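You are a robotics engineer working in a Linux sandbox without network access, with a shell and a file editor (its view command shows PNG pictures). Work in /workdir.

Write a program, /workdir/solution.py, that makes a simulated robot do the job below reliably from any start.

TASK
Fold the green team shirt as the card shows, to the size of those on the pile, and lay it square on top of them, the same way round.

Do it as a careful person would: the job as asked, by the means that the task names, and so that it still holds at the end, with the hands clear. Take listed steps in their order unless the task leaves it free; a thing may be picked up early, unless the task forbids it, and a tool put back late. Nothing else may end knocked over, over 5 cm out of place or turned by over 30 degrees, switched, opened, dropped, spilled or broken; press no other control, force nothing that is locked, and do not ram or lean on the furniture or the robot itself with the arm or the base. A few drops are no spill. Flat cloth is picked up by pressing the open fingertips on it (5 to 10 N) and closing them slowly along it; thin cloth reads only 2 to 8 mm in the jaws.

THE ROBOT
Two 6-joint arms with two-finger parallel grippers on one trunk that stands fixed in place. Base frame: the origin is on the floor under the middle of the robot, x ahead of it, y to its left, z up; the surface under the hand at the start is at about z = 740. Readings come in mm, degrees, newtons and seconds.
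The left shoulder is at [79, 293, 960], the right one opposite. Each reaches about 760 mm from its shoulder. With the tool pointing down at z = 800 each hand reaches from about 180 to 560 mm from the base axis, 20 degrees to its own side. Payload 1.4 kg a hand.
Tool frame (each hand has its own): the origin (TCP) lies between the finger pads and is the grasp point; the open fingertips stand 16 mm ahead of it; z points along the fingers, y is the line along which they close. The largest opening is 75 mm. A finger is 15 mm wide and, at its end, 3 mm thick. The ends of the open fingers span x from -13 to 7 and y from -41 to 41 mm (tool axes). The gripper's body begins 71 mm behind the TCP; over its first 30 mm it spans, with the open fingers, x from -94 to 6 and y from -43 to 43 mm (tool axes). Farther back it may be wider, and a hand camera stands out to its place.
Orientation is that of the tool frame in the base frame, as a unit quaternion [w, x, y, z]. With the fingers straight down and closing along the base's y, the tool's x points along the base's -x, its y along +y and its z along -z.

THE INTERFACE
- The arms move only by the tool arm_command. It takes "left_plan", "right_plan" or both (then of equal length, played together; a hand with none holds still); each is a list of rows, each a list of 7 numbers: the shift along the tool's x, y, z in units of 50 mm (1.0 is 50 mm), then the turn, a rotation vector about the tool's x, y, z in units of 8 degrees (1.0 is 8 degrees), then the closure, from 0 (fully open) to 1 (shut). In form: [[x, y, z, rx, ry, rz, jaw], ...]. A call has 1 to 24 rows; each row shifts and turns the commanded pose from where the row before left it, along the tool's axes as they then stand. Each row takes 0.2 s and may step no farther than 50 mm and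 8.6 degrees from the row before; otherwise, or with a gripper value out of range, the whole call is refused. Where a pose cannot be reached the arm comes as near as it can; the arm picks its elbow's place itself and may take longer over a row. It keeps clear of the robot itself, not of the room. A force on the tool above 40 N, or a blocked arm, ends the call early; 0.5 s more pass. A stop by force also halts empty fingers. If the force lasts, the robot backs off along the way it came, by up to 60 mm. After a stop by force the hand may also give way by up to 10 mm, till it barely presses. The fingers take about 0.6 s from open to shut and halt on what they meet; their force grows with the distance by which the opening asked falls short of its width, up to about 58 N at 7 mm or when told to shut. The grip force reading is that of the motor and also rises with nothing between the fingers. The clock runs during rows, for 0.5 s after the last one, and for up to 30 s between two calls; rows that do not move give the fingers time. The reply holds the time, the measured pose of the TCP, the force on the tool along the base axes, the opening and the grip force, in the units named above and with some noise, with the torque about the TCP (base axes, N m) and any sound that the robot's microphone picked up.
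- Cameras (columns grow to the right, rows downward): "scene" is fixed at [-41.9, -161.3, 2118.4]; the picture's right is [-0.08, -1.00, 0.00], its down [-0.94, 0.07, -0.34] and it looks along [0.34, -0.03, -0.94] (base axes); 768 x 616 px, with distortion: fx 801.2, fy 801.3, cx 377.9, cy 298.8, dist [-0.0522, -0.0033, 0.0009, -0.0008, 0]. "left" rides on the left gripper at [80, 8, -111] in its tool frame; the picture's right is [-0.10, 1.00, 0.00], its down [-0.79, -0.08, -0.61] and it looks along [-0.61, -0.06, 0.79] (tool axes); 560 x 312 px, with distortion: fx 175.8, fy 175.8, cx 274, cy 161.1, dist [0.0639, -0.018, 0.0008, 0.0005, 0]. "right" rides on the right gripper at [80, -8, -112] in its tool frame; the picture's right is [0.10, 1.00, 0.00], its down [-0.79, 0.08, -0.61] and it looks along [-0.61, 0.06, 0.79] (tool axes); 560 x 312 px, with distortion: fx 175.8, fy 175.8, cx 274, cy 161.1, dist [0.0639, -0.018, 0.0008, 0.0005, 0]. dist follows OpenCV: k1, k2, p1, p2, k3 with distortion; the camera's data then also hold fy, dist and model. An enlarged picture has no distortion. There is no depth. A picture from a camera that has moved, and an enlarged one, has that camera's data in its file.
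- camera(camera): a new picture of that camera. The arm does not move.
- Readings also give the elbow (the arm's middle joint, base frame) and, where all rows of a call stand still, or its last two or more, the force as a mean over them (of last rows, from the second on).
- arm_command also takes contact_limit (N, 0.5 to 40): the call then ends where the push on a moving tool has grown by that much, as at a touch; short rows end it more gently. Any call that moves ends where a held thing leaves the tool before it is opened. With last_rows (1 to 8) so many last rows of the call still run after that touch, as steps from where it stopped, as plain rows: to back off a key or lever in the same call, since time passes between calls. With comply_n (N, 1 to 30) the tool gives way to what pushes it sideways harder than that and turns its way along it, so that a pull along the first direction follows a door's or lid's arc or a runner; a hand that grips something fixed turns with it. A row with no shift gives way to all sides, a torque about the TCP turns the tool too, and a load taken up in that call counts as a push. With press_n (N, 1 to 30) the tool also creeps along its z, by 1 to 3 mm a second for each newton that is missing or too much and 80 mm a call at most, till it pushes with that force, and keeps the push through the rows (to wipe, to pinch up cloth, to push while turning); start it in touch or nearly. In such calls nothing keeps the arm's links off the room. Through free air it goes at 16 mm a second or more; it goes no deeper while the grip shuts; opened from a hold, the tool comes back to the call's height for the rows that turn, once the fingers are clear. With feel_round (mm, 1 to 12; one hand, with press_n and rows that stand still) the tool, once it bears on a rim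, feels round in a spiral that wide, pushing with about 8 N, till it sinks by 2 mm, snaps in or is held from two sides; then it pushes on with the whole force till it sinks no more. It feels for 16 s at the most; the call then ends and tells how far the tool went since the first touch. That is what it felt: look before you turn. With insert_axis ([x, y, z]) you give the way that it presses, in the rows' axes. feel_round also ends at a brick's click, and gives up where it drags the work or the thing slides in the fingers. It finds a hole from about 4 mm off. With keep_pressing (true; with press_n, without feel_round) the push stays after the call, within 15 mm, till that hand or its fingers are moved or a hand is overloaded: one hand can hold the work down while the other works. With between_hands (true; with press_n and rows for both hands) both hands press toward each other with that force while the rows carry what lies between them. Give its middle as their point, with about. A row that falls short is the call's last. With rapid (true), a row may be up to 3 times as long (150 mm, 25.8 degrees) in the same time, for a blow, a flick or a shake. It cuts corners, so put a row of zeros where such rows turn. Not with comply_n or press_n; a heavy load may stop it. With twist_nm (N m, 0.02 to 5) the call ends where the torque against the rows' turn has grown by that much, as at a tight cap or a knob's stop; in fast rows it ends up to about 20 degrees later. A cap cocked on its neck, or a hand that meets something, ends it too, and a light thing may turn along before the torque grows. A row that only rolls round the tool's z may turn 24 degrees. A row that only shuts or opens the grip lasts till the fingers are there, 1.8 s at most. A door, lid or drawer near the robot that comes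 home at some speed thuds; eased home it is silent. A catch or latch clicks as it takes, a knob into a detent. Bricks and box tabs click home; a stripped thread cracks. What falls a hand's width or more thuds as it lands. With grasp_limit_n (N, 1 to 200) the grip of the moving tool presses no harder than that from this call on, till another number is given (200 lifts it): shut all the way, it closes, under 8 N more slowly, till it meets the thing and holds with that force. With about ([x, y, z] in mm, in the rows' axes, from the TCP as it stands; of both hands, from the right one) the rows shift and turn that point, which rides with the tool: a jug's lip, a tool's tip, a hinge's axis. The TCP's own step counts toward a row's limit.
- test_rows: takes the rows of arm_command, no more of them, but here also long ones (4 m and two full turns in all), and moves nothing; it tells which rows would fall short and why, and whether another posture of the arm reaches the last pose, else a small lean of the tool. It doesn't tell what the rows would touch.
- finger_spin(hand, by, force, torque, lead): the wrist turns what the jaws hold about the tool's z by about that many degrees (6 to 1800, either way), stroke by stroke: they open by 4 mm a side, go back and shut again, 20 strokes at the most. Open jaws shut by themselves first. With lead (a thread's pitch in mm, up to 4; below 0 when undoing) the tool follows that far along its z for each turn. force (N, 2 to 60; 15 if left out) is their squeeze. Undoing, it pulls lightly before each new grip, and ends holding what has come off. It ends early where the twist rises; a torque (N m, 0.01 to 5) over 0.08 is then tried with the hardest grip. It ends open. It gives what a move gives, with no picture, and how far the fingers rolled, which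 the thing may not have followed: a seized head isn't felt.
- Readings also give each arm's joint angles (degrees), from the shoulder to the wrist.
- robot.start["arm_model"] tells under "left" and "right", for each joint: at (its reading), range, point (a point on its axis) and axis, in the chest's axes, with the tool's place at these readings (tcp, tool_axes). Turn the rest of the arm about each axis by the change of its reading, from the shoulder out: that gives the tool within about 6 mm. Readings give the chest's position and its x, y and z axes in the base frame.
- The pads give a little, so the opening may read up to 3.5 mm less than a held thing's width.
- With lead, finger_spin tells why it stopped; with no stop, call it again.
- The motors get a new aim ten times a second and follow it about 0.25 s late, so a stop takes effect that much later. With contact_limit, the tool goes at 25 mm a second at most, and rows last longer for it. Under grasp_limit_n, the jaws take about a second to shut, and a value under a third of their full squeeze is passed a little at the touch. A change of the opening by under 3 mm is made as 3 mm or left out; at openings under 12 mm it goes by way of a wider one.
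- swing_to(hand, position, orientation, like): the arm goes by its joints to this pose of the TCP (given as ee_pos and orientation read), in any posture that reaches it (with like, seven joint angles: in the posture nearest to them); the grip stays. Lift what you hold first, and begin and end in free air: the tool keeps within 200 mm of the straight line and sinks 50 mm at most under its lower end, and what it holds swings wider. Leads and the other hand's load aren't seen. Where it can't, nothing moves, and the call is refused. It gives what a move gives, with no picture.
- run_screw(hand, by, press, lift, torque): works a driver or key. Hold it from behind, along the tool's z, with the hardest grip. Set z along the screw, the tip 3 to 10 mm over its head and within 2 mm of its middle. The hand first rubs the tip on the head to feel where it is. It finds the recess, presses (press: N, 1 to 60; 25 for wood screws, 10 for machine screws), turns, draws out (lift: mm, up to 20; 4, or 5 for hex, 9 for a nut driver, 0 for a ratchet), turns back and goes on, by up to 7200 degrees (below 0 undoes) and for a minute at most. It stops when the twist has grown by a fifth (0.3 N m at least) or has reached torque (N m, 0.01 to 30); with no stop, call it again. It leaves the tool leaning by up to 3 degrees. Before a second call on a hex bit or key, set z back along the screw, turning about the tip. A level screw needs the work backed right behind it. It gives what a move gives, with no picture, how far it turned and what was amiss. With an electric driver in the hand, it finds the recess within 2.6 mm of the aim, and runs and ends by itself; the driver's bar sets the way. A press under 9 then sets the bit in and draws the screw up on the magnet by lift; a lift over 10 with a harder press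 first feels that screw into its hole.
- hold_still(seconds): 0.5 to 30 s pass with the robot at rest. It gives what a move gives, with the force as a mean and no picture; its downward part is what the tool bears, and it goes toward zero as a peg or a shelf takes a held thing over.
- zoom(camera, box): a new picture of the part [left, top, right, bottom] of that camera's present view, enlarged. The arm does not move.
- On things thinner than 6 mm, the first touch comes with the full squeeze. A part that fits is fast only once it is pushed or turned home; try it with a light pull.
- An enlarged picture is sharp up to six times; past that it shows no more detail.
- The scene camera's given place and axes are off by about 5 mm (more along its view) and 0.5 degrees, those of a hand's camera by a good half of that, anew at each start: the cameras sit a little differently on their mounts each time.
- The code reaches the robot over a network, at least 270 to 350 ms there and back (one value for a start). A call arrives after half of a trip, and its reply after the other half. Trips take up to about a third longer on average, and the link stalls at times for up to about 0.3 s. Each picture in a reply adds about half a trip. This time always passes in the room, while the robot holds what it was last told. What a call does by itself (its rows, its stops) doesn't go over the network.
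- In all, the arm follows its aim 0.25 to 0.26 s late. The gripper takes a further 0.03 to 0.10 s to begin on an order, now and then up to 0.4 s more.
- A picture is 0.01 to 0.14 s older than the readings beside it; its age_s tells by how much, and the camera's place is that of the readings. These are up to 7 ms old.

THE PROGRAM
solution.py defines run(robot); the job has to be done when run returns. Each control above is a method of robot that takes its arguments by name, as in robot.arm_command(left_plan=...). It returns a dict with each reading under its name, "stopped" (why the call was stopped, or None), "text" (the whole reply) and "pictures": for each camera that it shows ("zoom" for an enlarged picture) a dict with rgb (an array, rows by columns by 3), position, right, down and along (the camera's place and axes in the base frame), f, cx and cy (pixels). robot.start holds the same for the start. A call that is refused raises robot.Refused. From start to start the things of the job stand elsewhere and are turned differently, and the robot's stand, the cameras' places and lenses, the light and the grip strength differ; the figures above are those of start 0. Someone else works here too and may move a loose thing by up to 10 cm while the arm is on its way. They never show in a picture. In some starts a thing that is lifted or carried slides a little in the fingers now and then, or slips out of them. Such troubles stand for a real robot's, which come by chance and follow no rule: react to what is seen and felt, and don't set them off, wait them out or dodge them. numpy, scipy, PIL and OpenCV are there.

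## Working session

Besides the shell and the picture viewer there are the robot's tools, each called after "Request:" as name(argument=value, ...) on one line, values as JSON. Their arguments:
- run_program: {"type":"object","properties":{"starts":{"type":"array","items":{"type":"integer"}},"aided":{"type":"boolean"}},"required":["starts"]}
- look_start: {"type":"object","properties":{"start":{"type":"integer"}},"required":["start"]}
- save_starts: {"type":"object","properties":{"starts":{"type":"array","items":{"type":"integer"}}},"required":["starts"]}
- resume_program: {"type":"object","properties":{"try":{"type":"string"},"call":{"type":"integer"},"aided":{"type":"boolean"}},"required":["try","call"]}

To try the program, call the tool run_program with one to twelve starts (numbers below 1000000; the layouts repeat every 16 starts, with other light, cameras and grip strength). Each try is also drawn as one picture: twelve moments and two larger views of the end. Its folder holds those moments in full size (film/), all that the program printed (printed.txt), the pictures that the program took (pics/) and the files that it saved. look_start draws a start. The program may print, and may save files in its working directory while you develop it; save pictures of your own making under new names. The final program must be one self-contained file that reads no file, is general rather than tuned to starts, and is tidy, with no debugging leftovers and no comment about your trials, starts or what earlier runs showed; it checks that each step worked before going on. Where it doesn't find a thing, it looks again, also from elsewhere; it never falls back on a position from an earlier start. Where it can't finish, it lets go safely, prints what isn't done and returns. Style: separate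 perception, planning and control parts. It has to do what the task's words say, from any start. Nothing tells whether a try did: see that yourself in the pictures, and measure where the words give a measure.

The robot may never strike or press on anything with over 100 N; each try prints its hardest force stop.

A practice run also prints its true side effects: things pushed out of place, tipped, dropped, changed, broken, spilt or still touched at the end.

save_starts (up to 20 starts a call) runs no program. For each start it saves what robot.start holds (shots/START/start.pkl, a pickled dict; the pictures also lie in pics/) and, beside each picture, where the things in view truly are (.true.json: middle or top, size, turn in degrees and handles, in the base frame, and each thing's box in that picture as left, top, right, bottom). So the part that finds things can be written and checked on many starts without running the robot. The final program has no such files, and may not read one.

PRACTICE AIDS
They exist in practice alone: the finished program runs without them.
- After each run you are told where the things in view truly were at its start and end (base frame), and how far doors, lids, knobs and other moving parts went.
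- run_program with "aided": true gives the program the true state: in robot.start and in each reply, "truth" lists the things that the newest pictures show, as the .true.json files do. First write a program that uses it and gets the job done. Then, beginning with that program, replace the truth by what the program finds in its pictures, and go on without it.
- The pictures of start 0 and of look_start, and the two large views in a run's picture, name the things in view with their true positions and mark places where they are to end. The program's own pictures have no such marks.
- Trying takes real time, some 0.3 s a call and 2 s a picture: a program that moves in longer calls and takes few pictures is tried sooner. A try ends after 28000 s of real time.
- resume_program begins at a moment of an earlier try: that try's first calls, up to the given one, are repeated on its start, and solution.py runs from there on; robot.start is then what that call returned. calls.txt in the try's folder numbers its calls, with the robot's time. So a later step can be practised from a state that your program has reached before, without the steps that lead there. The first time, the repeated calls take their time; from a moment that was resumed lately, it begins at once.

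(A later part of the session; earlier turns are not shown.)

```bash
cd /workdir; cat src/c_planning.py
```

```text
# ---------------------------------------------------------------- planning

Pose = namedtuple("Pose", "position axes gap")
OPEN = 75.0
FOLDED = np.array([244.0, 215.0, 21.0])       # length, width, thickness
CORNERS = np.array([[1, 1], [1, -1], [-1, -1], [-1, 1]])
SHIRT_MIDDLE = np.array([255.0, 0.0])
CORNER = (30.0, 158.0)                        # where a side is pinched (u, v)
CORNER_IN = (30.0, 26.0, 20.0)                # and where that pinch is let go (u, v, z)
CUFF_IN = (338.0, -8.0, 27.0)
SWING = np.array([-29.0, -30.0, 13.0])        # of a sleeve, as the corner below it goes in
BLADE_LEAN = -39.5                            # lays the fingers' long edges level
ROOM = 8.0                                    # the margin that a path should keep


def fingertips(axes):
    """The tool point with which the ends of the fingers meet the table."""
    return stacked(-7 * np.clip(6 * axes[..., 2, 0], -1, 1), 0, 16)


def blades(axes):
    """The middle of the fingers' long edges, as a tool point."""
    return np.broadcast_to([-51.0, 0.0, -19.0], axes.shape[:-1])


def placed(point, axes, gap=OPEN, touch=fingertips):
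    return Pose(point - dot(axes, touch(axes)[..., None, :]), axes, gap)


def touching(pose, touch=fingertips):
    return pose.position + pose.axes @ touch(pose.axes)


def shifted(pose, shift=0.0, gap=None):
    return Pose(pose.position + shift, pose.axes, pose.gap if gap is None else gap)


def pressed(arm, pose, force, touch=fingertips):
    """The aim that holds a pose against the table with that force."""
    joints = arm.pressing(arm.joints(pose.position, pose.axes), touch(pose.axes), force)
    return Pose(*arm.pose(joints), pose.gap)


def line(a, b, rows):
    turn = turn_between(a.axes, b.axes)
    return [Pose(a.position + s * (b.position - a.position), a.axes @ turned(s * turn),
                 a.gap + s * (b.gap - a.gap)) for s in np.arange(1, rows + 1) / rows]


def rows_between(a, b, step=49.0, turn=8.5):
    return int(max(norm(a.position - b.position) / step,
                   norm(turn_between(a.axes, b.axes)) / turn)) + 1


def swing(arm, a, b, rows=None):
    """A path through free air along which the joints move evenly."""
    rows = rows or rows_between(a, b, 42, 7.5)
    first, last = arm.joints(a.position, a.axes), arm.joints(b.position, b.axes)
    return [Pose(*arm.pose(first + s * (last - first)), a.gap + s * (b.gap - a.gap))
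            for s in np.arange(1, rows + 1) / rows]


def room(arm, path):
    return arm.margin(np.array([p.position for p in path]), np.array([p.axes for p in path])).min()


def raised(arm, pose):
    """The pose lifted clear of the cloth, and tipped as far as the arm needs."""
    tips = np.arange(-12, 13, 4)
    position, axes = pose.position + 70 * UP, pose.axes @ turned(stacked(0, tips, 0))
    cost = abs(tips) + 10 * np.maximum(ROOM - arm.margin(position, axes), 0)
    return Pose(position, axes[cost.argmin()], pose.gap)


Stroke = namedtuple("Stroke", "arm path force touch room")


def plan_stroke(arm, points, angles, force, gap=OPEN, touch=fingertips):
    """Press the fingers on the cloth and draw them along these points."""
    path = follow(points, angles, gap, touch)
    ends = [path[0], path[-1]]
    ends = [raised(arm, pose) for pose in ends] + [pressed(arm, pose, force, touch) for pose in ends]
    return Stroke(arm, path, force, touch, min(room(arm, path + ends), ROOM))


def steer(arm, points, wish, leeway):
    """The angles nearest to the wished ones at which the arm follows the points.

    leeway gives a step and a number of steps for each of yaw, lean and roll.
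    """
    points = np.atleast_2d(points)
    steps = np.stack(np.meshgrid(*[np.arange(-n, n + 1) for _, n in leeway]), -1).reshape(-1, 3)
    angles = np.broadcast_to(wish, points.shape)[:, None] + steps * [s for s, _ in leeway]
    poses = placed(points[:, None], orient(angles))
    cost = dot(steps, steps) + 30 * np.maximum(ROOM - arm.margin(poses.position, poses.axes), 0)
    total, before = cost[0], []
    if len(points) > 1:
        jump = 4.0 * norm(steps[:, None] - steps) ** 2
        for here in cost[1:]:
            before.append((total[:, None] + jump).argmin(0))
            total = (total[:, None] + jump).min(0) + here
    choice = [total.argmin()]
    for links in before[::-1]:
        choice.insert(0, links[choice[0]])
    return angles[np.arange(len(points)), choice]


def follow(points, angles, gap=0.0, touch=fingertips):
    return [placed(p, axes, gap, touch) for p, axes in zip(points, orient(angles))]


class Grip:
    """A pinch: one finger stays at the point, the other gathers cloth up to it."""

    def __init__(self, arm, point, outward, angles, opening):
        self.arm, self.point, self.opening = arm, point, opening
        self.angles, self.axes = angles, orient(angles)
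        self.outward = self.axes[:, 1] * np.sign(self.axes[:, 1] @ outward)

    def pose(self, height=0.0, gap=None):
        gap = self.opening if gap is None else gap
        level = self.outward * [1, 1, 0]
        lift = height + abs(self.outward[2]) * gap / 2
        return placed(self.point + level * gap / 2 + UP * lift, self.axes, gap)

    def approach(self):
        return [self.pose(70), self.pose(50), self.pose(30)]

    def closing(self, force):
        start, end = (pressed(self.arm, self.pose(0, gap), force) for gap in (self.opening, 0))
        return (line(self.pose(30), self.pose(), 3) + line(self.pose(), start, 2) + [start]
                + line(start, end, 6) + [end] * 2)


def letting_go(end, onward, sweep, back):
    """Open away from the cloth, brush its gathered edge out and rise."""
    across = end.axes[:, 1] * np.sign(end.axes[:, 1] @ onward)
    opened = shifted(end, 15 * across + UP * max(0, -30 * across[2]), 30.0)
    swept = shifted(opened, sweep * onward)
    return (line(end, opened, 2) + [opened] + line(opened, swept, 3)
            + line(swept, shifted(swept, back + 45 * UP), 2))


def arc(start, end, rise, rows):
    """Points of a half turn from start to end; rise is 1 for a half circle."""
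    angle = np.linspace(0, np.pi, rows + 1)[:, None]
    return (start + (end - start) * (1 - np.cos(angle)) / 2
            + UP * rise * norm(end - start) / 2 * np.sin(angle))


Flip = namedtuple("Flip", "grip force carry release room")

# Ways to pinch, taken in turn while the fingers come up empty: how much deeper
# in the cloth, the roll that sets the gathering finger lower, and the push.
Knack = namedtuple("Knack", "deeper dip force")
KNACKS = [Knack(0, 2, 6), Knack(14, -2, 8), Knack(8, 6, 8), Knack(22, 1, 10)]


def plan_flip(arm, shirt, side, start, end, knack, opening, first, last, leeway, rise, sweep, rows):
    """Pinch the shirt at (u, v) on one side and turn that part over, inward.

    first and last are the wished angles of the hand at the two ends.
    """
    inward = -side * shirt.v
    du, dv = knack.deeper * (SHIRT_MIDDLE - start) / norm(SHIRT_MIDDLE - start)
    here = shirt.at(start[0] + du, side * (start[1] + dv))
    there = shirt.at(end[0] + du, side * (end[1] - dv), end[2])
    opening, first = opening - dv, np.subtract(first, [0, 0, knack.dip * side])
    angles, = steer(arm, here - inward * opening / 2, first, leeway[:2] + [(1, 0)])
    last, = steer(arm, there + inward * (sweep + 12), np.add(last, [first[0] - angles[0], 0, 0]), leeway)
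    grip = Grip(arm, here, -inward, angles, opening)
    carry = follow(arc(here + 8 * UP, there, rise, rows), np.linspace(angles, last, rows + 1))
    outward = heading(bearing(there - BASE[arm.hand]))
    back = -35 * outward * (norm(there - BASE[arm.hand]) > 500)
    release = letting_go(carry[-1], inward, sweep, back)
    return Flip(grip, knack.force, carry, release, room(arm, grip.approach() + [grip.pose()] + carry + release))


def plan_corner(arm, shirt, side, _size=(), knack=KNACKS[0]):
    """Take the shirt's side near the hem and lay it in."""
    return plan_flip(arm, shirt, side, CORNER, CORNER_IN, knack, opening=44,
                     first=(shirt.yaw, -6, 0), last=(shirt.yaw, -6, 20 * side),
                     leeway=[(6, 5), (6, 5), (8, 4)], rise=0.7, sweep=22, rows=10)


def plan_sleeve(arm, shirt, side, swing=SWING, knack=KNACKS[0]):
    """Take a sleeve by its cuff and lay it across, the shirt's side with it."""
    return plan_flip(arm, shirt, side, CUFF + swing[:2], CUFF_IN, knack, opening=46,
                     first=(shirt.yaw + (25 + swing[2]) * side, 8, 0), last=(shirt.yaw - 25 * side, 8, 20 * side),
                     leeway=[(5, 7), (8, 6), (8, 6)], rise=0.4, sweep=35, rows=16)


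def best_plan(planner, arms, shirt, side, *details):
    """The plan for the arm on that side, or for the other if it has more room."""
    near, far = (planner(arms[hand], shirt, side, *details) for hand in list(SIDE)[::side])
    return near if near.room >= min(far.room, ROOM - 2) else far


HEM_BITE, FOLD_BITE = 32.0, 36.0              # how far from these edges they are pinched
INSET = 25.0                                  # and how far from their ends
NARROW_HEM = 170.0


def plan_edge_grips(arms, edge, outward, width, lean):
    """Pinches near both ends of an edge, the hands leaning apart to clear one another.

    The edge's u points away from the robot; outward is 1 if that is off the
    cloth, as at the packet's fold, and -1 at the hem.
    """
    grips, bite = {}, FOLD_BITE if outward > 0 else HEM_BITE
    for hand, side in SIDE.items():
        point = edge.at(-outward * bite, side * (width / 2 - INSET))
        hardest = point + 24 * outward * edge.u + 50 * (outward > 0) * UP
        angles, = steer(arms[hand], hardest, (edge.yaw - 90 * side, lean, 0), [(1, 0), (1, 0), (3, 8)])
        grips[hand] = Grip(arms[hand], point, outward * edge.u, angles, bite + 16)
    return grips


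def edge_room(arms, edge, outward, width=FOLDED[1]):
    """The room for those pinches, less for hands that have to roll."""
    grips = plan_edge_grips(arms, edge, outward, width, 26).values()
    return min(room(g.arm, g.approach()[1:] + [g.pose()]) - abs(g.angles[2]) / 2 for g in grips)


def plan_pair(grips, middles, yaws, tilts=0.0, taut=10.0):
    """Carry both pinches along a path of their midpoint, the edge taut between.

    A tilt swings the fingers away from the robot.
    """
    lifted = np.clip((np.maximum.accumulate(middles[:, 2]) - TABLE) / 60, 0, 1)
    half = norm(grips["left"].point - grips["right"].point) / 2 + taut * lifted
    yaws, paths = np.broadcast_to(yaws, half.shape), {}
    for hand, grip in grips.items():
        side = SIDE[hand]
        points = middles + side * half[:, None] * heading(yaws + 90)
        wish = stacked(yaws - 90 * side, grip.angles[1], side * tilts)
        paths[hand] = follow(points, steer(grip.arm, points, wish, [(1, 0), (1, 0), (4, 12)]))
    return paths


def pair_room(grips, paths):
    return min(room(grips[hand].arm, path) for hand, path in paths.items())


HEM_TOP = np.array([265.0, 270.0])            # the x and the height to which the hem rises
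COLLAR_TIP = 498.0
HEM_END = np.array([453.0, 32.0])             # the u and the height at which it is let go


def hem_top(strip):
    return (HEM_TOP[0] - strip.origin[0]) / strip.u[0]


def plan_hem_lift(grips, strip):
    """Raise the hem, which draws the collar within reach; also tell where that goes."""
    middles = np.linspace(strip.at(HEM_BITE, 0, 8), strip.at(hem_top(strip), 0, HEM_TOP[1]), 12)
    return plan_pair(grips, middles, strip.yaw), strip.moved(hem_top(strip) + 71 - HEM_TOP[1])


def plan_hem_fold(grips, strip, drawn):
    """Swing the raised hem down on the collar, where that now lies, and let go."""
    end, aside = strip.uv(drawn.at(HEM_END[0] - HEM_BITE, 0))
    fold = strip.uv(drawn.at(COLLAR_TIP - FOLDED[0] + 10, 0))[0]
    top, hang = hem_top(strip), FOLDED[0] - HEM_BITE - 10
    angle = np.linspace(0, np.pi / 2, 13)
    u = np.r_[top, (top + fold) / 2, fold + (end - fold) * np.sin(angle), end + 45]
    z = np.r_[HEM_TOP[1], (HEM_TOP[1] + hang) / 2, HEM_END[1] + (hang - HEM_END[1]) * np.cos(angle), HEM_END[1]]
    paths = plan_pair(grips, strip.at(u, np.linspace(0, aside, len(u)), z), strip.yaw)
    release = {}
    for hand, (*_, last, swept) in paths.items():
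        opened, swept = shifted(last, 15 * strip.u, 30.0), shifted(swept, gap=30.0)
        release[hand] = (line(last, opened, 2) + [opened] + line(opened, swept, 3)
                         + line(swept, shifted(swept, 50 * UP - 30 * strip.u), 2))
    return {hand: path[:-1] for hand, path in paths.items()}, release


def plan_slide(arms, shirt, shift):
    """Draw the spread shirt along by a fingertip near its leading edge."""
    way = shift / norm(shift)
    start, span, _ = outline_sides(spread_outline())
    rim = np.linspace(start, start + span, 30).reshape(-1, 2) - SHIRT_MIDDLE
    lead = rim[np.argmax(rim @ way / norm(rim))]
    plans = []
    for arm, share in product(arms.values(), (0.85, 0.75, 0.65)):
        first = SHIRT_MIDDLE + share * lead
        points = shirt.at(*np.linspace(first, first + shift, int(norm(shift) / 12) + 3).T)
        yaw = bearing(points[0] - BASE[arm.hand])
        angles = max((steer(arm, p, (yaw, 5, 0), [(1, 0), (4, 12), (1, 0)])[0] for p in points[[0, -1]]),
                     key=lambda a: abs(a[1] - 5))
        plans.append((plan_stroke(arm, points, [angles] * len(points), 6, gap=0.0), abs(angles[1]) / 20 - 10 * share))
    return max(plans, key=lambda plan: plan[0].room - plan[1])[0]


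def working_room(arms, shirt):
    """The least room that any pinch on the spread shirt would leave."""
    nearest = shirt.at(0, np.array([-1, 1]) * HALF_SHIRT[0][1])[:, 0].min()
    least = min(edge_room(arms, shirt.moved(-10), -1, NARROW_HEM) - 4, nearest - PLATFORM[1, 0] - 55)
    for side in (-1, 1):
        for planner in (plan_corner, plan_sleeve):
            if least > -4:
                least = min(least, best_plan(planner, arms, shirt, side).room)
    return least


def choose_shift(arms, shirt):
    """The shortest slide (u, v) that brings the whole shirt within easy reach."""
    if working_room(arms, shirt) >= 2:
        return np.zeros(2)
    best = np.array([min(250 + 2 * abs(shirt.yaw), 272), np.clip(shirt.origin[1], -60, 200)])
    shifts = [shirt.uv(best + [x, y]) for x in (0, 12, -10) for y in (0, -25, 25)]
    rooms = [min(working_room(arms, shirt.moved(*s)), 3) - abs(s[1]) / 25 for s in shifts]
    return shifts[np.argmax(rooms)]


SPIN_GAIN = 0.73                              # the share of the hand's turn that the packet follows
CREEP = 3.0                                   # how far it slips to the right as the pile goes back
HANG = 215.0                                  # how far it hangs below the fingers
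LAY_END = np.array([19.0, 24.0])              # where they stop: within the pile's edge, and above it


def plan_spin(arm, packet, goal):
    """Turn and shift the packet under the open fingertips; it lags the turn."""
    turn = np.clip(wrap(goal.yaw - packet.yaw) / SPIN_GAIN, -200, 200)
    rows = int(max(abs(turn) / 8, norm(goal.origin - packet.origin) / 20)) + 3
    points = np.linspace(packet.at(0, 0, 8), goal.at(0, 0, 8), rows)
    yaws = bearing(points - BASE[arm.hand]).mean() + turn * np.linspace(-0.5, 0.5, rows)
    angles = steer(arm, points, stacked(yaws, 13, 0), [(1, 0), (3, 6), (3, 2)])
    return plan_stroke(arm, points, angles, 6)


def fold_edge(packet):
    """The fold of a packet that lies with its collar towards the robot."""
    return packet.frame.moved(-packet.size[0] / 2, 0, 180)


def lay_points(pile):
    """Down behind the pile, then forward over it so that the collar trails."""
    share = np.linspace(0, 1, 15)
    far, near = FOLDED[0] / 2 + 25, LAY_END[0] - FOLDED[0] / 2
    low = LAY_END[1] + (HANG - 35 - LAY_END[1]) * (1 - np.minimum(share / 0.9, 1) ** 1.6)
    points = pile.at(np.r_[far - 40, far, far + 5, far + (near - far) * share], CREEP,
                     np.r_[HANG + 25, HANG + 20, HANG - 5, low])
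    return points, np.r_[0, 0, 0, share] * 15


def plan_lay(grips, edge, pile):
    """Peel the packet off the table, carry it over and lay it on the pile."""
    lay, tilts = lay_points(pile)
    start = (grips["left"].point + grips["right"].point) / 2 + 8 * UP
    top = edge.at(-110, 0, lay[0, 2] - TABLE)
    angle = np.linspace(0, np.pi / 2, 12)[:, None]
    lift = start + (top - start) * ([1, 1, 0] * (1 - np.cos(angle)) + UP * np.sin(angle))
    share = (1 - np.cos(np.linspace(0, np.pi, 14)[1:-1])) / 2
    carry = top + share[:, None] * (lay[0] - top)
    yaws = edge.yaw + wrap(pile.yaw - edge.yaw) * np.r_[np.zeros(len(lift)), share, np.ones(len(lay))]
    return plan_pair(grips, np.r_[lift, carry, lay], yaws, np.r_[np.zeros(len(lift) + len(carry)), tilts], taut=6)


def lay_room(arms, pile):
    """The least room that the two hands have while they lay the packet on this pile."""
    grips = plan_edge_grips(arms, Frame((480, 0), 0), 1, FOLDED[1], 22)
    points, tilts = lay_points(pile)
    points = np.r_[points[[1, 3, 10, -1]], pile.at([-135, -125], 0, [25, 75])]
    return pair_room(grips, plan_pair(grips, points, pile.yaw, tilts[[1, 3, 10, -1, -1, 0]]))


def choose_pile_place(arms, pile):
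    """The nearest place for the pile at which both hands reach all over it."""
    if lay_room(arms, pile) >= 4:
        return pile
    places = [Frame((x, y), np.clip(pile.yaw, -13, 8), pile.origin[2])
              for x in range(360, 430, 20) for y in range(-300, -90, 20)]
    for place in sorted(places, key=lambda p: norm(p.origin - pile.origin)):
        if min(lay_room(arms, place.moved(u, v)) for u, v in ((-12, -12), (12, -12))) >= 4:
            return place
    raise GiveUp("there is no place at which both hands reach the pile")


def clearance(packet, pile):
    """The gap between a packet and a pile that lie at these frames."""
    corners = CORNERS * FOLDED[:2] / 2
    rim = np.linspace(corners, np.roll(corners, 1, 0), 8).reshape(-1, 2)
    return (abs(pile.uv(packet.at(*rim.T))) - FOLDED[:2] / 2).max(1).min()


def choose_turning_place(place):
    """Where to leave the packet: collar towards the robot, beside the pile's place."""
    goals = [Frame((378, y), 165) for y in range(60, 200, 10)]
    return next((goal for goal in goals if clearance(goal, place) > 60), goals[-1])


def plan_drag(arm, start, goal, height, force):
    """Slide the pile under the open fingers, laid flat and across its way if they can be."""
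    share = np.linspace(0, 1, int(norm(goal.origin - start.origin) / 16) + 4)
    share = (share + (1 - np.cos(np.pi * share)) / 2) / 2
    way, turn = goal.origin - start.origin, wrap(goal.yaw - start.yaw)
    swing = bearing(start.origin + way / 2 - BASE[arm.hand])
    plans = []
    for offset in (0, 30, -30):
        points = start.at(0, offset, height) + share[:, None] * way
        for yaw in swing + np.arange(-90, 91, 10):
            angles = stacked(yaw + turn * (share - 0.5), BLADE_LEAN, 0)
            askew = abs(np.sin(np.radians(yaw - bearing(way))))
            plans.append((plan_stroke(arm, points, angles, force, touch=blades), 2 * askew + abs(offset) / 15))
    return max(plans, key=lambda plan: plan[0].room - plan[1])[0]
```

```bash
cd /workdir; cat src/e_job.py
```

```text
# ----------------------------------------------------------------- the job

SURVEY = [                  # x, y, z, yaw, lean, roll of the left hand; mirrored
    (310, 240, 990, -15, -12, 0), (400, 150, 890, 25, 5, -15), (470, 150, 880, -80, 18, 12),
    (330, 170, 900, -85, -10, 0), (300, 230, 970, -45, 25, -14), (390, 260, 985, 10, 12, 18),
    (320, 140, 875, -10, -15, 10), (300, 300, 1000, 25, -20, 0),
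]
PILE_PRINT = np.array([-34.0, 1.0])           # the disc from a piled shirt's middle
DOUBT = 8.0                                   # the most that a fit may leave
TOLERANCE = 25.0
STRIP = (180.0, 210.0, 200.0)                 # the likely widths with the sides in
TRIES = 3
LAID_PRINT = np.array([17.0, 0.0])            # how the print of a loose fold lies from a piled one's

# What goes in on each side: station is the u from which it is looked at, and
# patch a place (u, v) that it covers as long as it lies out.
Part = namedtuple("Part", "name station patch outline size leeway planner")
PARTS = [Part("corners", 100, (12, 145), flank_outline, (), (), plan_corner),
         Part("sleeves", 260, (300, 170), sleeve_outline, SWING, (20, 20, 8), plan_sleeve)]


class Job:
    def __init__(self, robot):
        self.body = Body(robot)
        self.arms = self.body.arms
        self.pile = None                      # the frame of its top, without the green shirt
        self.laid = None                      # the frame of that shirt, once it lies there
        self.faults = []

    # Looking

    def look(self, *names):
        """New views, with the pile left out of what counts as the shirt."""
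        return self.without_pile(self.body.look(*names))

    def without_pile(self, views):
        corners = CORNERS * (FOLDED[:2] / 2 + 22)
        for view in views:
            view.hide([self.pile.at(u, v, z) for u, v in corners for z in (5, TABLE - self.pile.origin[2])])
        return views

    def look_from(self, spots, scene=True, gap=OPEN):
        """Send hands to a point each, at about the given angles, and look."""
        goals = {}
        for hand, (point, wish) in spots.items():
            angles, = steer(self.arms[hand], point, wish, [(10, 3), (6, 6), (8, 4)])
            goals[hand] = placed(point, orient(angles), gap)
        self.body.go(goals)
        return self.body.look(*goals, *["scene"] * scene)

    def find_pile(self, views):
        """Take the pile's place from the print on its top shirt, if that shows."""
        near, radius = (self.pile.origin, 170) if self.pile else ((400, 0), 900)
        top = self.pile.origin[2] if self.pile else TABLE + 3 * FOLDED[2]
        mark = locate_print(views, top, near, radius)
        if mark:
            top = TABLE + FOLDED[2] * max(round((mark.origin[2] - TABLE) / FOLDED[2]), 1)
            mark = locate_print(views, top, near, radius, doubt=0.5)
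        if mark:
            self.pile = mark.moved(*-PILE_PRINT)
        return mark is not None

    def survey(self):
        """Find the spread shirt and the pile, and the errors of arms and cameras."""
        for attempt in range(TRIES):
            views = []
            for x, y, z, yaw, lean, roll in SURVEY:
                views += self.look_from({hand: (np.array([x + 15 * attempt, y * s, z - 16]), (yaw * s, lean, roll * s))
                                         for hand, s in SIDE.items()}, scene=False)
            self.body.go(PARK)
            views += self.body.look("scene", *SIDE)
            self.pile = None
            if not self.find_pile(views):
                continue
            rough, _ = search(cloth_map(self.without_pile(views), RIM), spread_outline(),
                              np.arange(-180, 180, 6), (300, 0), 450)
            shirt = fit_outline(views, rough, spread_outline, calibrate=True,
                                gates=(35, 28, 22, 17, 13, 10, 7, 5, 4, 4)).frame
            self.find_pile(views)
            if sorted(bare_area(view, shirt, spread_outline()) for view in views[:-3])[-2] < 25:
                return shirt
        raise GiveUp("I did not find the spread shirt and the pile")

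    def refind(self, views, frame, shape, size=(), leeway=(), height=RIM, turn=15, radius=120):
        """Fit an outline anew near where it was last known to lie."""
        rough, _ = search(cloth_map(views, height), shape(size),
                          frame.yaw + np.arange(-turn, turn + 1, 3), frame.origin, radius)
        return fit_outline(views, rough, shape, size, leeway, height, gates=(25, 20, 14, 9, 6, 5, 4))

    def look_over(self, shirt, u):
        """Views from above both sides of the shirt, so far from its hem."""
        return self.without_pile(self.look_from(
            {hand: (shirt.at(u, 150 * s, 220), (shirt.yaw - 20 * s, -5, 0)) for hand, s in SIDE.items()}))

    def find_spread(self, shirt):
        for attempt in range(TRIES):
            fit = self.refind(self.look_over(shirt, 110 + 60 * attempt), shirt, spread_outline)
            if fit.doubt < DOUBT:
                return fit.frame
        return self.survey()

    def find_strip(self, shirt):
        """The shirt with its sides in, seen from above and from beside the hem."""
        for attempt in range(TRIES):
            views = self.look_from({hand: (shirt.at(130 + 30 * attempt, 140 * s, 215), (shirt.yaw - 25 * s, -5, 0))
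                                    for hand, s in SIDE.items()})
            views += self.look_from({hand: (shirt.at(70, 135 * s, 140), (shirt.yaw - 90 * s, 22, 0))
                                     for hand, s in SIDE.items()}, scene=False)
            strip = self.refind(self.without_pile(views), shirt, strip_outline, STRIP, (30, 30, 30), TABLE + 9)
            if strip.doubt < DOUBT:
                return strip
            shirt = strip.frame
        raise GiveUp("I lost sight of the shirt with its sides in")

    def find_packet(self, guess, size, turn):
        """The folded shirt on the table, turned by no more than that from a guess."""
        for attempt in range(TRIES):
            x, y, _ = guess.origin
            spots = {hand: (np.array([x - 40, y + 135 * s, TABLE + 190 + 25 * attempt]), (-55 * s, 0, 0))
                     for hand, s in SIDE.items()}
            packet = self.refind(self.without_pile(self.look_from(spots)), guess, packet_outline,
                                 size, (15, 15), TABLE + 13, turn)
            if packet.doubt < DOUBT:
                return packet
            guess = packet.frame
        raise GiveUp("I lost sight of the folded shirt")

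    def look_at_print(self, pile, higher):
        """Views of the top of the pile from close by, with both hands if they reach."""
        spots = {hand: (pile.at(-25, 105 * s, 150 + higher), (pile.yaw - 90 * s, 18, 0))
                 for hand, s in SIDE.items()}
        if norm(spots["left"][0] - BASE["left"]) < 620:
            return self.look_from(spots)
        views = []
        self.body.go({"left": PARK["left"]})
        for u, v, z, yaw in ((-40, 70, 170, -35), (-20, -30, 150, 25)):
            point = pile.at(u, v, z + higher)
            point[0] = max(point[0], 300)
            wish = (bearing(point - BASE["right"]) + yaw, -20, 0)
            views += self.look_from({"right": (point, wish)}, scene=not views)
        return views

    def check_pile(self):
        if not any(self.find_pile(self.look_at_print(self.pile, 25 * attempt)) for attempt in range(TRIES)):
            raise GiveUp("I lost sight of the pile")

    def find_laid(self, pile):
        """The frame of the shirt that lies on the pile, from its print."""
        for attempt in range(TRIES):
            mark = locate_print(self.look_at_print(pile, 25 * attempt), pile.origin[2] + 25, pile.origin, 180, 6)
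            if mark:
                return mark.moved(*-PILE_PRINT - LAID_PRINT)
        raise GiveUp("no chest print shows on top of the pile")

    # Steps

    def bring_within_reach(self, shirt):
        for _ in range(TRIES):
            shift = choose_shift(self.arms, shirt)
            if norm(shift) < 10:
                break
            with self.body.attempt():
                self.body.stroke(plan_slide(self.arms, shirt, shift))
            shirt = self.find_spread(shirt.moved(*shift))
        return shirt

    def fold_in(self, shirt, part):
        """Turn a part of the shirt in on both sides, looking again after each."""
        tried = dict.fromkeys((1, -1), 0)
        for attempt in range(2 * len(KNACKS)):
            views = self.look_over(shirt, part.station + 10 * (attempt % 4))
            out = [s for s in (1, -1) if covered(views, shirt, np.multiply(part.patch, [1, s]), (35, 25 * s)) > 0.3]
            if not out:
                return shirt
            side = out[0]
            fit = fit_outline(views, shirt, lambda size: part.outline(side, size), part.size, part.leeway,
                              gates=(25, 20, 14, 9, 6, 4, 4))
            if fit.doubt < DOUBT:
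                shirt, knack = fit.frame, KNACKS[tried[side] % len(KNACKS)]
                with self.body.attempt():
                    self.body.flip(best_plan(part.planner, self.arms, shirt, side, fit.size, knack))
                tried[side] += 1
        raise GiveUp("the %s did not go in" % part.name)

    def take_hem(self, shirt):
        """Pinch the hem of the strip, first sliding it away if it lies too near."""
        for attempt in range(1 + TRIES):
            strip = self.find_strip(shirt)
            shirt, width = strip.frame, strip.size[0]
            with self.body.attempt():
                if attempt < 2 and edge_room(self.arms, shirt, -1, width) < -2:
                    shirt = shirt.moved(35)
                    self.body.stroke(plan_slide(self.arms, strip.frame, np.array([35.0, 0.0])))
                else:
                    return strip, self.body.take_edge(shirt, -1, width, 5 + attempt)
        raise GiveUp("I could not take hold of the hem")

    def fold_hem(self, shirt):
        strip, grips = self.take_hem(shirt)
        lift, drawn = plan_hem_lift(grips, strip.frame)
        self.body.play(lift)
        seen = fit_outline(self.look("scene", *SIDE), drawn, lambda _: collar_outline(strip.size),
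                           height=TABLE + 5, gates=(35, 25, 18, 12, 8, 6))
        drawn = seen.frame if seen.doubt < 2 * DOUBT else drawn
        for paths in plan_hem_fold(grips, strip.frame, drawn):
            self.body.play(paths)
        packet = self.find_packet(drawn.moved(COLLAR_TIP - FOLDED[0] / 2), FOLDED[:2], 9)
        if abs(packet.size - FOLDED[:2]).max() > TOLERANCE:
            self.faults.append("the folded shirt measures %.0f by %.0f mm" % tuple(packet.size))
        return packet

    def turn_packet(self, packet, place):
        """Turn the packet round on the table, out of the way of the pile's place."""
        goal = choose_turning_place(place)
        for _ in range(TRIES):
            left, right = (plan_spin(arm, packet.frame, goal) for arm in self.arms.values())
            self.body.stroke(left if left.room > min(right.room, ROOM - 3) - 1 else right)
            packet = self.find_packet(goal, packet.size, 36)
            if (abs(wrap(packet.frame.yaw - goal.yaw)) < 25 and clearance(packet.frame, place) > 30
                    and edge_room(self.arms, fold_edge(packet), 1) > 0):
                return packet
        raise GiveUp("the packet did not turn round")

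    def fetch_pile(self, place):
        """Slide the pile to where both hands reach it."""
        for _ in range(TRIES):
            if lay_room(self.arms, self.pile) >= 3:
                return
            with self.body.attempt():
                self.body.stroke(plan_drag(self.arms["right"], self.pile, place, 0, 16), amends=2)
                self.pile = place
            self.check_pile()
        if lay_room(self.arms, self.pile) < 0:
            raise GiveUp("the pile did not come within reach")

    def take_fold(self, packet):
        for attempt in range(TRIES):
            packet = self.find_packet(packet.frame, packet.size, 15)
            edge = fold_edge(packet)
            with self.body.attempt():
                return edge, self.body.take_edge(edge, 1, packet.size[1], 6 + 2 * attempt)
        raise GiveUp("I could not take hold of the folded shirt")

    def lay_on_pile(self, packet):
        edge, grips = self.take_fold(packet)
        onward = -self.pile.u
        self.body.play({hand: line(self.body.aim(hand), path[0], 2) + path[1:] + path[-1:] * 2
                        + letting_go(path[-1], onward, 25, -15 * onward)
                        for hand, path in plan_lay(grips, edge, self.pile).items()})
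        self.laid = self.find_laid(self.pile)
        offset, skew = abs(self.pile.uv(self.laid.origin)).max(), abs(wrap(self.laid.yaw - self.pile.yaw))
        if offset > TOLERANCE or skew > 10:
            self.faults.append("the shirt lies %.0f mm and %.0f degrees off the pile" % (offset, skew))

    def return_pile(self, home):
        """Slide the pile back, going by the print of whichever shirt is on top."""
        for attempt in range(1 + TRIES):
            distance, turn = norm(home.uv(self.pile.origin)), abs(wrap(home.yaw - self.pile.yaw))
            if distance < 15 + 5 * attempt and turn < 15:
                return
            if attempt == TRIES:
                raise GiveUp("the pile stands %.0f mm from its place" % distance)
            with self.body.attempt():
                self.body.stroke(plan_drag(self.arms["right"], self.pile, home, 8 * bool(self.laid), 18), amends=2)
            if self.laid:
                offset, skew = self.laid.uv(self.pile.origin), wrap(self.pile.yaw - self.laid.yaw)
                self.laid = self.find_laid(home)
                self.pile = Frame(self.laid.at(*offset), self.laid.yaw + skew, home.origin[2])
            else:
                self.pile = home
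                self.check_pile()

    @contextmanager
    def stage(self):
        """Note what keeps the steps within from their end, and let go."""
        try:
            yield
        except (GiveUp, Stopped, self.body.robot.Refused) as trouble:
            self.faults.append(str(trouble))
            self.body.let_go()

    def do(self):
        home = None
        with self.stage():
            shirt = self.bring_within_reach(self.survey())
            for part in PARTS:
                shirt = self.fold_in(shirt, part)
            packet = self.fold_hem(shirt)
            place = choose_pile_place(self.arms, self.pile)
            packet = self.turn_packet(packet, place)
            self.check_pile()
            home = self.pile
            self.fetch_pile(place)
            self.lay_on_pile(packet)
        with self.stage():
            if home:
                self.return_pile(home)
            self.body.go(REST)


def run(robot):
    job = Job(robot)
    job.do()
    for fault in job.faults:
        print("Not done:", fault)
    if not job.faults:
        print("The shirt lies folded on the pile.")
```

```bash
cd /workdir; cat src/d_control.py; cat dev/tab.py; cat dev/x2.py; cat dev/hooks.py; cat dev/tune.py | head -30
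```

```text
# ----------------------------------------------------------------- control

PARK = {hand: Pose(np.array([300.0, 480.0 * s, 980.0]), orient((20 * s, 10, 0)), OPEN)
        for hand, s in SIDE.items()}
REST = {hand: Pose(np.array([320.0, 100.0 + 160 * s, 980.0]), orient((0, 0, 0)), OPEN)
        for hand, s in SIDE.items()}
MOST_ROWS = 24
SHORTFALL = re.compile(r"(left|right) hand out of reach.*?row (\d+).*?short by ([\d.]+) mm")


class Stopped(Exception):
    """A move ended early, or the fingers are empty."""


def plan_rows(start, path):
    """The rows of arm_command that lead from a pose along a path."""
    return [[float(x) for x in (*a.axes.T @ (b.position - a.position) / 50,
                                *turn_between(a.axes, b.axes) / 8,
                                np.clip(1 - b.gap / OPEN, 0, 1))]
            for a, b in zip([start] + path, path)]


class Body:
    """The robot's arms and cameras, driven in true poses rather than readings."""

    def __init__(self, robot):
        self.robot, self.state = robot, robot.start
        self.arms = {hand: Arm(hand) for hand in SIDE}
        self.aims = {hand: self._reading(hand) for hand in SIDE}
        self.cameras = {hand: HandCamera(self.arms[hand], self.aims[hand], self.state["pictures"][hand])
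                        for hand in SIDE}
        self.cameras["scene"] = SceneCamera()

    def _reading(self, hand):
        w, x, y, z = self.state[hand + "_orientation"]
        return Pose(np.array(self.state[hand + "_ee_pos"], float),
                    Rotation.from_quat([x, y, z, w]).as_matrix(), self.opening(hand))

    def _true(self, hand, pose):
        return Pose(*self.arms[hand].pose(inverse(hand, pose.position, pose.axes)[0]), pose.gap)

    def _motor(self, hand, pose):
        return Pose(*forward(hand, self.arms[hand].joints(pose.position, pose.axes)), pose.gap)

    def aim(self, hand):
        """Where the hand was last sent."""
        return self._true(hand, self.aims[hand])

    def pose(self, hand):
        """Where the hand has got to."""
        return self._true(hand, self._reading(hand))

    def opening(self, hand):
        return float(self.state[hand + "_opening"])

    def look(self, *names):
        return [View(self.cameras[name], self.robot.camera(camera=name)["pictures"][name])
                for name in names]

    def reaches(self, paths):
        """Whether the robot itself finds every pose of these paths in reach."""
        plans = {hand + "_plan": plan_rows(self.aims[hand], [self._motor(hand, p) for p in path])
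                 for hand, path in paths.items()}
        return "fall short" not in self.robot.test_rows(**plans)["text"]

    def _steps(self, goals):
        """Lead each hand through its motor poses in steps that fit in a row."""
        steps = {hand: [self.aims[hand]] for hand in goals}
        for k in range(max(map(len, goals.values()))):
            ends = {hand: path[min(k, len(path) - 1)] for hand, path in goals.items()}
            rows = max(rows_between(steps[hand][-1], ends[hand]) for hand in goals)
            for hand in goals:
                steps[hand] += line(steps[hand][-1], ends[hand], rows)
        return {hand: path[1:] for hand, path in steps.items()}

    def play(self, paths):
        """Run the hands' paths together; raise Stopped if they end early.

        A few poses that are barely out of reach are passed over.
        """
        goals = {hand: [self._motor(hand, pose) for pose in path] for hand, path in paths.items()}
        missed = 0.0
        while any(goals.values()):
            steps = self._steps(goals)
            total = max(map(len, steps.values()))
            count = int(np.ceil(total / np.ceil(total / MOST_ROWS)))
            self.state = self.robot.arm_command(
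                **{hand + "_plan": plan_rows(self.aims[hand], steps[hand][:count]) for hand in paths})
            short = {}
            for hand, row, distance in SHORTFALL.findall(self.state["text"]):
                short[hand], count = float(distance), min(count, int(row))
            for hand in paths:
                self.aims[hand] = steps[hand][count - 1]
                if self.state["stopped"] or hand in short:
                    self.aims[hand] = self._reading(hand)._replace(gap=self.aims[hand].gap)
            missed += sum(distance + 5 for distance in short.values())
            if self.state["stopped"] or missed > 80:
                raise Stopped(self.state["stopped"] or "a pose was out of reach")
            goals = {hand: steps[hand][count:] for hand in paths}

    def swings(self, goals):
        """Paths of equal length that take the hands to these poses."""
        rows = max(rows_between(self.aim(hand), goal, 42, 7.5) for hand, goal in goals.items())
        return {hand: swing(self.arms[hand], self.aim(hand), goal, rows) for hand, goal in goals.items()}

    def go(self, goals):
        self.play(self.swings(goals))

    def hover(self, grips):
        """Bring the opened fingers to just above their pinches."""
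        paths = self.swings({grip.arm.hand: grip.approach()[0] for grip in grips})
        self.play({grip.arm.hand: paths[grip.arm.hand] + grip.approach() for grip in grips})

    def pinch(self, grips, force):
        """Press the open fingers down and close them on the cloth."""
        self.play({grip.arm.hand: grip.closing(force) for grip in grips})
        for grip in grips:
            if self.opening(grip.arm.hand) < 0.9:
                raise Stopped("the %s hand holds no cloth" % grip.arm.hand)

    def stroke(self, plan, amends=0):
        """Press the fingers on the cloth and draw them along a path.

        The soft arm lags under a load; amends is how often that is made up for.
        """
        arm, path, force, touch, _ = plan
        hand, first, last = arm.hand, path[0], shifted(path[-1], 4 * UP)
        above = raised(arm, first)
        self.go({hand: above, OTHER[hand]: PARK[OTHER[hand]]})
        down = [pressed(arm, pose, force, touch) for pose in path]
        self.play({hand: line(above, first, 4) + line(first, down[0], 2) + down + down[-1:]})
        for _ in range(amends):
            lag = (touching(last, touch) - touching(self.pose(hand), touch)) * [1, 1, 0]
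            if 4 < norm(lag) < 60:
                self.play({hand: line(self.aim(hand), shifted(self.aim(hand), lag), 3)})
        self.play({hand: line(self.aim(hand), down[-1], 2) + line(down[-1], last, 2)
                   + line(last, raised(arm, last), 3)})

    def flip(self, plan):
        """Pinch part of the shirt, turn it over and let it go."""
        hand = plan.grip.arm.hand
        self.go({OTHER[hand]: PARK[OTHER[hand]]})
        self.hover([plan.grip])
        self.pinch([plan.grip], plan.force)
        self.play({hand: line(self.aim(hand), plan.carry[0], 2) + plan.carry[1:] + plan.release})

    def take_edge(self, edge, outward, width, force):
        """Pinch an edge near both its ends, leaning no more than the arms need."""
        for lean in (19, 22, 25, 28, 32):
            grips = plan_edge_grips(self.arms, edge, outward, width, lean)
            if outward > 0 and any(grip.angles[2] for grip in grips.values()):
                continue
            if self.reaches({hand: [shifted(pose, -8 * SIDE[hand] * edge.v)
                                    for pose in (g.pose(70), g.pose(30), g.pose(), g.pose(8, 0))]
                             for hand, g in grips.items()}):
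                break
        self.hover(grips.values())
        self.pinch(grips.values(), force)
        return grips

    @contextmanager
    def attempt(self):
        """Let go if what is done within is stopped, so that it can be tried anew."""
        try:
            yield
        except Stopped as trouble:
            print("Letting go:", trouble)
            self.let_go()

    def let_go(self):
        """Open the hands where they are, and lift them clear as far as they go."""
        for hand in SIDE:
            eased = shifted(self.pose(hand), 12 * UP, self.aim(hand).gap)
            with suppress(Stopped, self.robot.Refused):
                self.play({hand: [eased] * 2 + [shifted(eased, gap=max(eased.gap, 40.0))] * 4})
        for hand in SIDE:
            opened = self.aim(hand)
            clear = shifted(opened, UP * max(TABLE + 170 - opened.position[2], 0))
            inward = -heading(bearing(clear.position - BASE[hand]))
            for _ in range(12):
                if inverse(hand, clear.position, clear.axes)[1] < 12:
                    clear = shifted(clear, 8 * inward)
            with suppress(Stopped, self.robot.Refused):
                self.play({hand: line(opened, clear, 6)})
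import sys,re,glob
for d in sorted(glob.glob(f'/workdir/runs/{sys.argv[1]}_*'),key=lambda d:int(d.split('start')[1])):
    L=open(d+'/log.txt').read(); g=lambda p,i=0:(re.findall(p,L) or ['-'])[i]
    print(d.split('start')[1],g('VARIANT (.*)'),'strip',g(r'find_strip.*size (\[.*?\])'),'packet',g(r'find_packet.*size (\[.*?\])',-1),'held',g(r'held print (.*)')[:40].replace('array',''),'strokes',len(re.findall('drag x',L)))
    print('   hem',g(r'snap hem free c\d+ own (.*?) corners'))
    for i in (0,-1): print('   pile',g(r'print at (.*?) \{',i) if i==0 else g(r'print at .*? (true .*?) \{',i))
PLAN={0:(26,20,-21,-8,27),1:(26,20,-21,-8,27),2:(26,20,-33,-4,27),3:(26,20,-12,-14,27),4:(26,24,-21,-14,33),5:(32,20,-33,-10,27),6:(26,20,-21,-8,33),7:(26,20,-21,-8,27),
8:(20,24,-33,-4,27),9:(26,20,-21,-8,27),10:(26,20,-45,-2,27),11:(32,24,-21,-14,27),12:(26,20,-21,-8,33),13:(20,20,-33,-10,33),14:(26,20,-12,-14,27),15:(32,20,-33,-4,33)}
_v=PLAN[START%16]; _cu=20. if START==263 else 30.; CORNER=(_cu,158.); CORNER_IN=(_cu,_v[0],_v[1]); CUFF_IN=(359.+_v[2],_v[3],_v[4]); log('VARIANT',_v)
_pinch=Body.pinch
def pinch(s,grips,force):
    grips=list(grips)
    if len(grips)>1: return _pinch(s,grips,force)
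    g=grips[0]; h=g.arm.hand; s.look(h); log('  hoverpic c%d'%D.n,h,'point',g.point)
    if START==263 and g.point[0]<400:
        path=g.closing(force); s.play({h:path[:6]}); s.look(h); s.play({h:path[6:9]}); s.look(h); s.play({h:path[9:]}); s.look(h); log('  closed c%d'%D.n)
        if s.opening(h)<.9: raise Stopped('empty')
    else: _pinch(s,grips,force)
Body.pinch=pinch
import os,re,time,builtins,pickle,traceback,json
np.set_printoptions(precision=1,suppress=True,linewidth=220)
_m=re.search(r'start(\d+)',os.getcwd()); START=int(_m.group(1)) if _m else int(os.environ.get('START',0))
def log(*a):
    with open('log.txt','a') as f: builtins.print(*a,file=f)
T0=time.time(); D=SimpleNamespace(n=0,truth=None,pile=None,job=None,pics=[],npic=0,stack={})
def angles_of(R):
    e=Rotation.from_matrix(R*[-1,1,-1]).as_euler('ZXY',degrees=True); return np.round([e[0],-e[2],e[1]],1)
def true_frame(t):
    o=np.array(t['own_corners'])[:,:2]; o=(o[0]+o[1])/2; return Frame(o,bearing(np.array(t['neck'][:2])-o))
def local(F,t,key='own_corners'):
    return str([[*np.round(F.uv(p)).astype(int).tolist(),int(p[2]-F.origin[2])] for p in t[key]+[t['neck']]]).replace(' ','')+' top %d'%(t['top_z']-F.origin[2])
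class Proxy:
    def __init__(s,r): s.r=r; s.start=r.start; s.Refused=getattr(r,'Refused',Exception); s.note(r.start)
    def note(s,r):
        for t in r.get('truth') or []:
            if t['name']=='green team shirt': D.truth=t
            if 'folded' in t['name'] and t['centre'][2]>785: D.pile=Frame(t['centre'],t['yaw']+90,802)
            if 'folded' in t['name']: D.stack[int((t['centre'][2]-740)//21)]=(*map(int,t['centre']),int(t['yaw']+90))
    def arm_command(s,**k):
        r=s.r.arm_command(**k); D.n+=1
        if r['stopped'] or 'short' in r['text']: log('   STOP',r['stopped'],[l for l in r['text'].split('\n') if 'short' in l])
        return r
    def camera(s,**k):
        r=s.r.camera(**k); D.n+=1; s.note(r); D.pics.append((D.n,k['camera'])); return r
    def zoom(s,**k):
        r=s.r.zoom(**k); D.n+=1; s.note(r); return r
    def test_rows(s,**k):
        r=s.r.test_rows(**k); D.n+=1; log('   test',r['text'][:170].replace('\n',' ')); return r
_play=Body.play
def play(s,paths):
    try: _play(s,paths)
    finally:
        for h in paths:
            c,m,r=s.aim(h),s.pose(h),s.state
            log(f"  c{D.n} t={r['time']} rt={time.time()-T0:.0f} {h} n={len(paths[h])} room={room(s.arms[h],paths[h]):.0f} at={m.position.round()} {angles_of(m.axes).round()} err={m.position-c.position} F={r[h+'_ft_force']} op={r[h+'_opening']}")
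Body.play=play
def show(x):
    if isinstance(x,Fit): return f'{x.frame} size {x.size} doubt {x.doubt:.1f}'
    if isinstance(x,Frame): return str(x)+' z %.0f'%x.origin[2]
    return str(x)[:80]
def trace(name,K):
    f=getattr(K,name)
    def g(s,*a,**k):
        if K is Job: D.job=s
        n0=D.n; t0=time.process_time(); r=f(s,*a,**k); log(f'{name} c{n0}-{D.n} cpu {time.process_time()-t0:.1f} ->',show(r)); j=D.job; b=j.body
        if name in ('check_pile',): log('    pile',j.pile and show(j.pile),'| true',D.pile,D.stack)
        if D.truth and isinstance(r,(Fit,Frame)):
            F=r.frame if isinstance(r,Fit) else r
            if name in('find_laid',): log('    print at',j.pile.uv(F.origin),round(wrap(F.yaw-j.pile.yaw),1),'true',local(D.pile,D.truth,'corners'),local(D.pile,D.truth),D.stack)
            else: log('    true own',local(F,D.truth),'corners',local(F,D.truth,'corners'))
        if name=='survey':
            log('    errors',*[c.error for c in b.cameras.values()])
        pickle.dump(dict(n=D.n,aims={h:tuple(v) for h,v in b.aims.items()},errors={h:c.error for h,c in b.cameras.items()},
            mounts={h:(b.cameras[h].offset,b.cameras[h].axes) for h in SIDE},pile=j.pile and (j.pile.origin,j.pile.yaw)),open('state.pkl','wb'))
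        if name=='find_laid' and not hasattr(D,'seen'): D.seen=1; _snap(j,'seen',j.pile,j.pile.at(0,0,20),170)
        if name=='do' and j.pile: _snap(j,'end',j.pile,j.pile.at(0,0,0),170)
        if name=='fold_hem': _snap(j,'hem free',r.frame,r.frame.at(0,0,0),170)
        return r
    setattr(K,name,g)
for _n in 'do survey find_spread fold_in find_strip fold_hem find_packet check_pile find_laid'.split(): trace(_n,Job)
for _n in 'flip take_edge stroke'.split(): trace(_n,Body)
_cov=covered
def covered(*a):
    r=_cov(*a); log('   cover %.2f'%r); return r
_fit=fit_outline
def fit_outline(views,frame,*a,**k):
    r=_fit(views,frame,*a,**k); log('   fit',len(views),'views; from',frame,'->',show(r),'true',D.truth and local(r.frame,D.truth)); return r
_run=run
def run(robot):
    try: _run(Proxy(robot))
    except Exception: log(traceback.format_exc()); builtins.print(traceback.format_exc()[-400:])

def _snap(job,name,F,point,half,*cams):
    pic=job.body.robot.start['pictures']['scene']; o=np.array(pic['position']); l=(point-o)@picture_axes(pic); c=l[:2]/l[2]; c=c*(1+pic['dist'][0]*(c@c))*pic['f']+[pic['cx'],pic['cy']]; h=half*pic['f']/l[2]
    H,W=pic['rgb'].shape[:2]; c=np.clip(c,h+1,[W-h-1,H-h-1])
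    for cam in cams: job.body.look(cam)
    job.body.robot.zoom(camera='scene',box=[int(c[0]-h),int(c[1]-h),int(c[0]+h),int(c[1]+h)])
    log('  snap',name,'c%d'%D.n,*(['own',local(F,D.truth),'corners',local(F,D.truth,'corners')] if D.truth else []))
_drag=plan_drag
def plan_drag(arm,a,b,*r):
    p=_drag(arm,a,b,*r); log('   drag',a,'->',b,'room',round(p.room),'angles',angles_of(p.path[0].axes),'at',a.uv(touching(p.path[0],p.touch))); return p
from types import SimpleNamespace
Frame.__str__=lambda s:"x %.0f, y %.0f, turned %.1f" % (*s.origin[:2], s.yaw)
```

```bash
cd /workdir; python dev/laid.py 021 0 4
```

```text
(no output)
```

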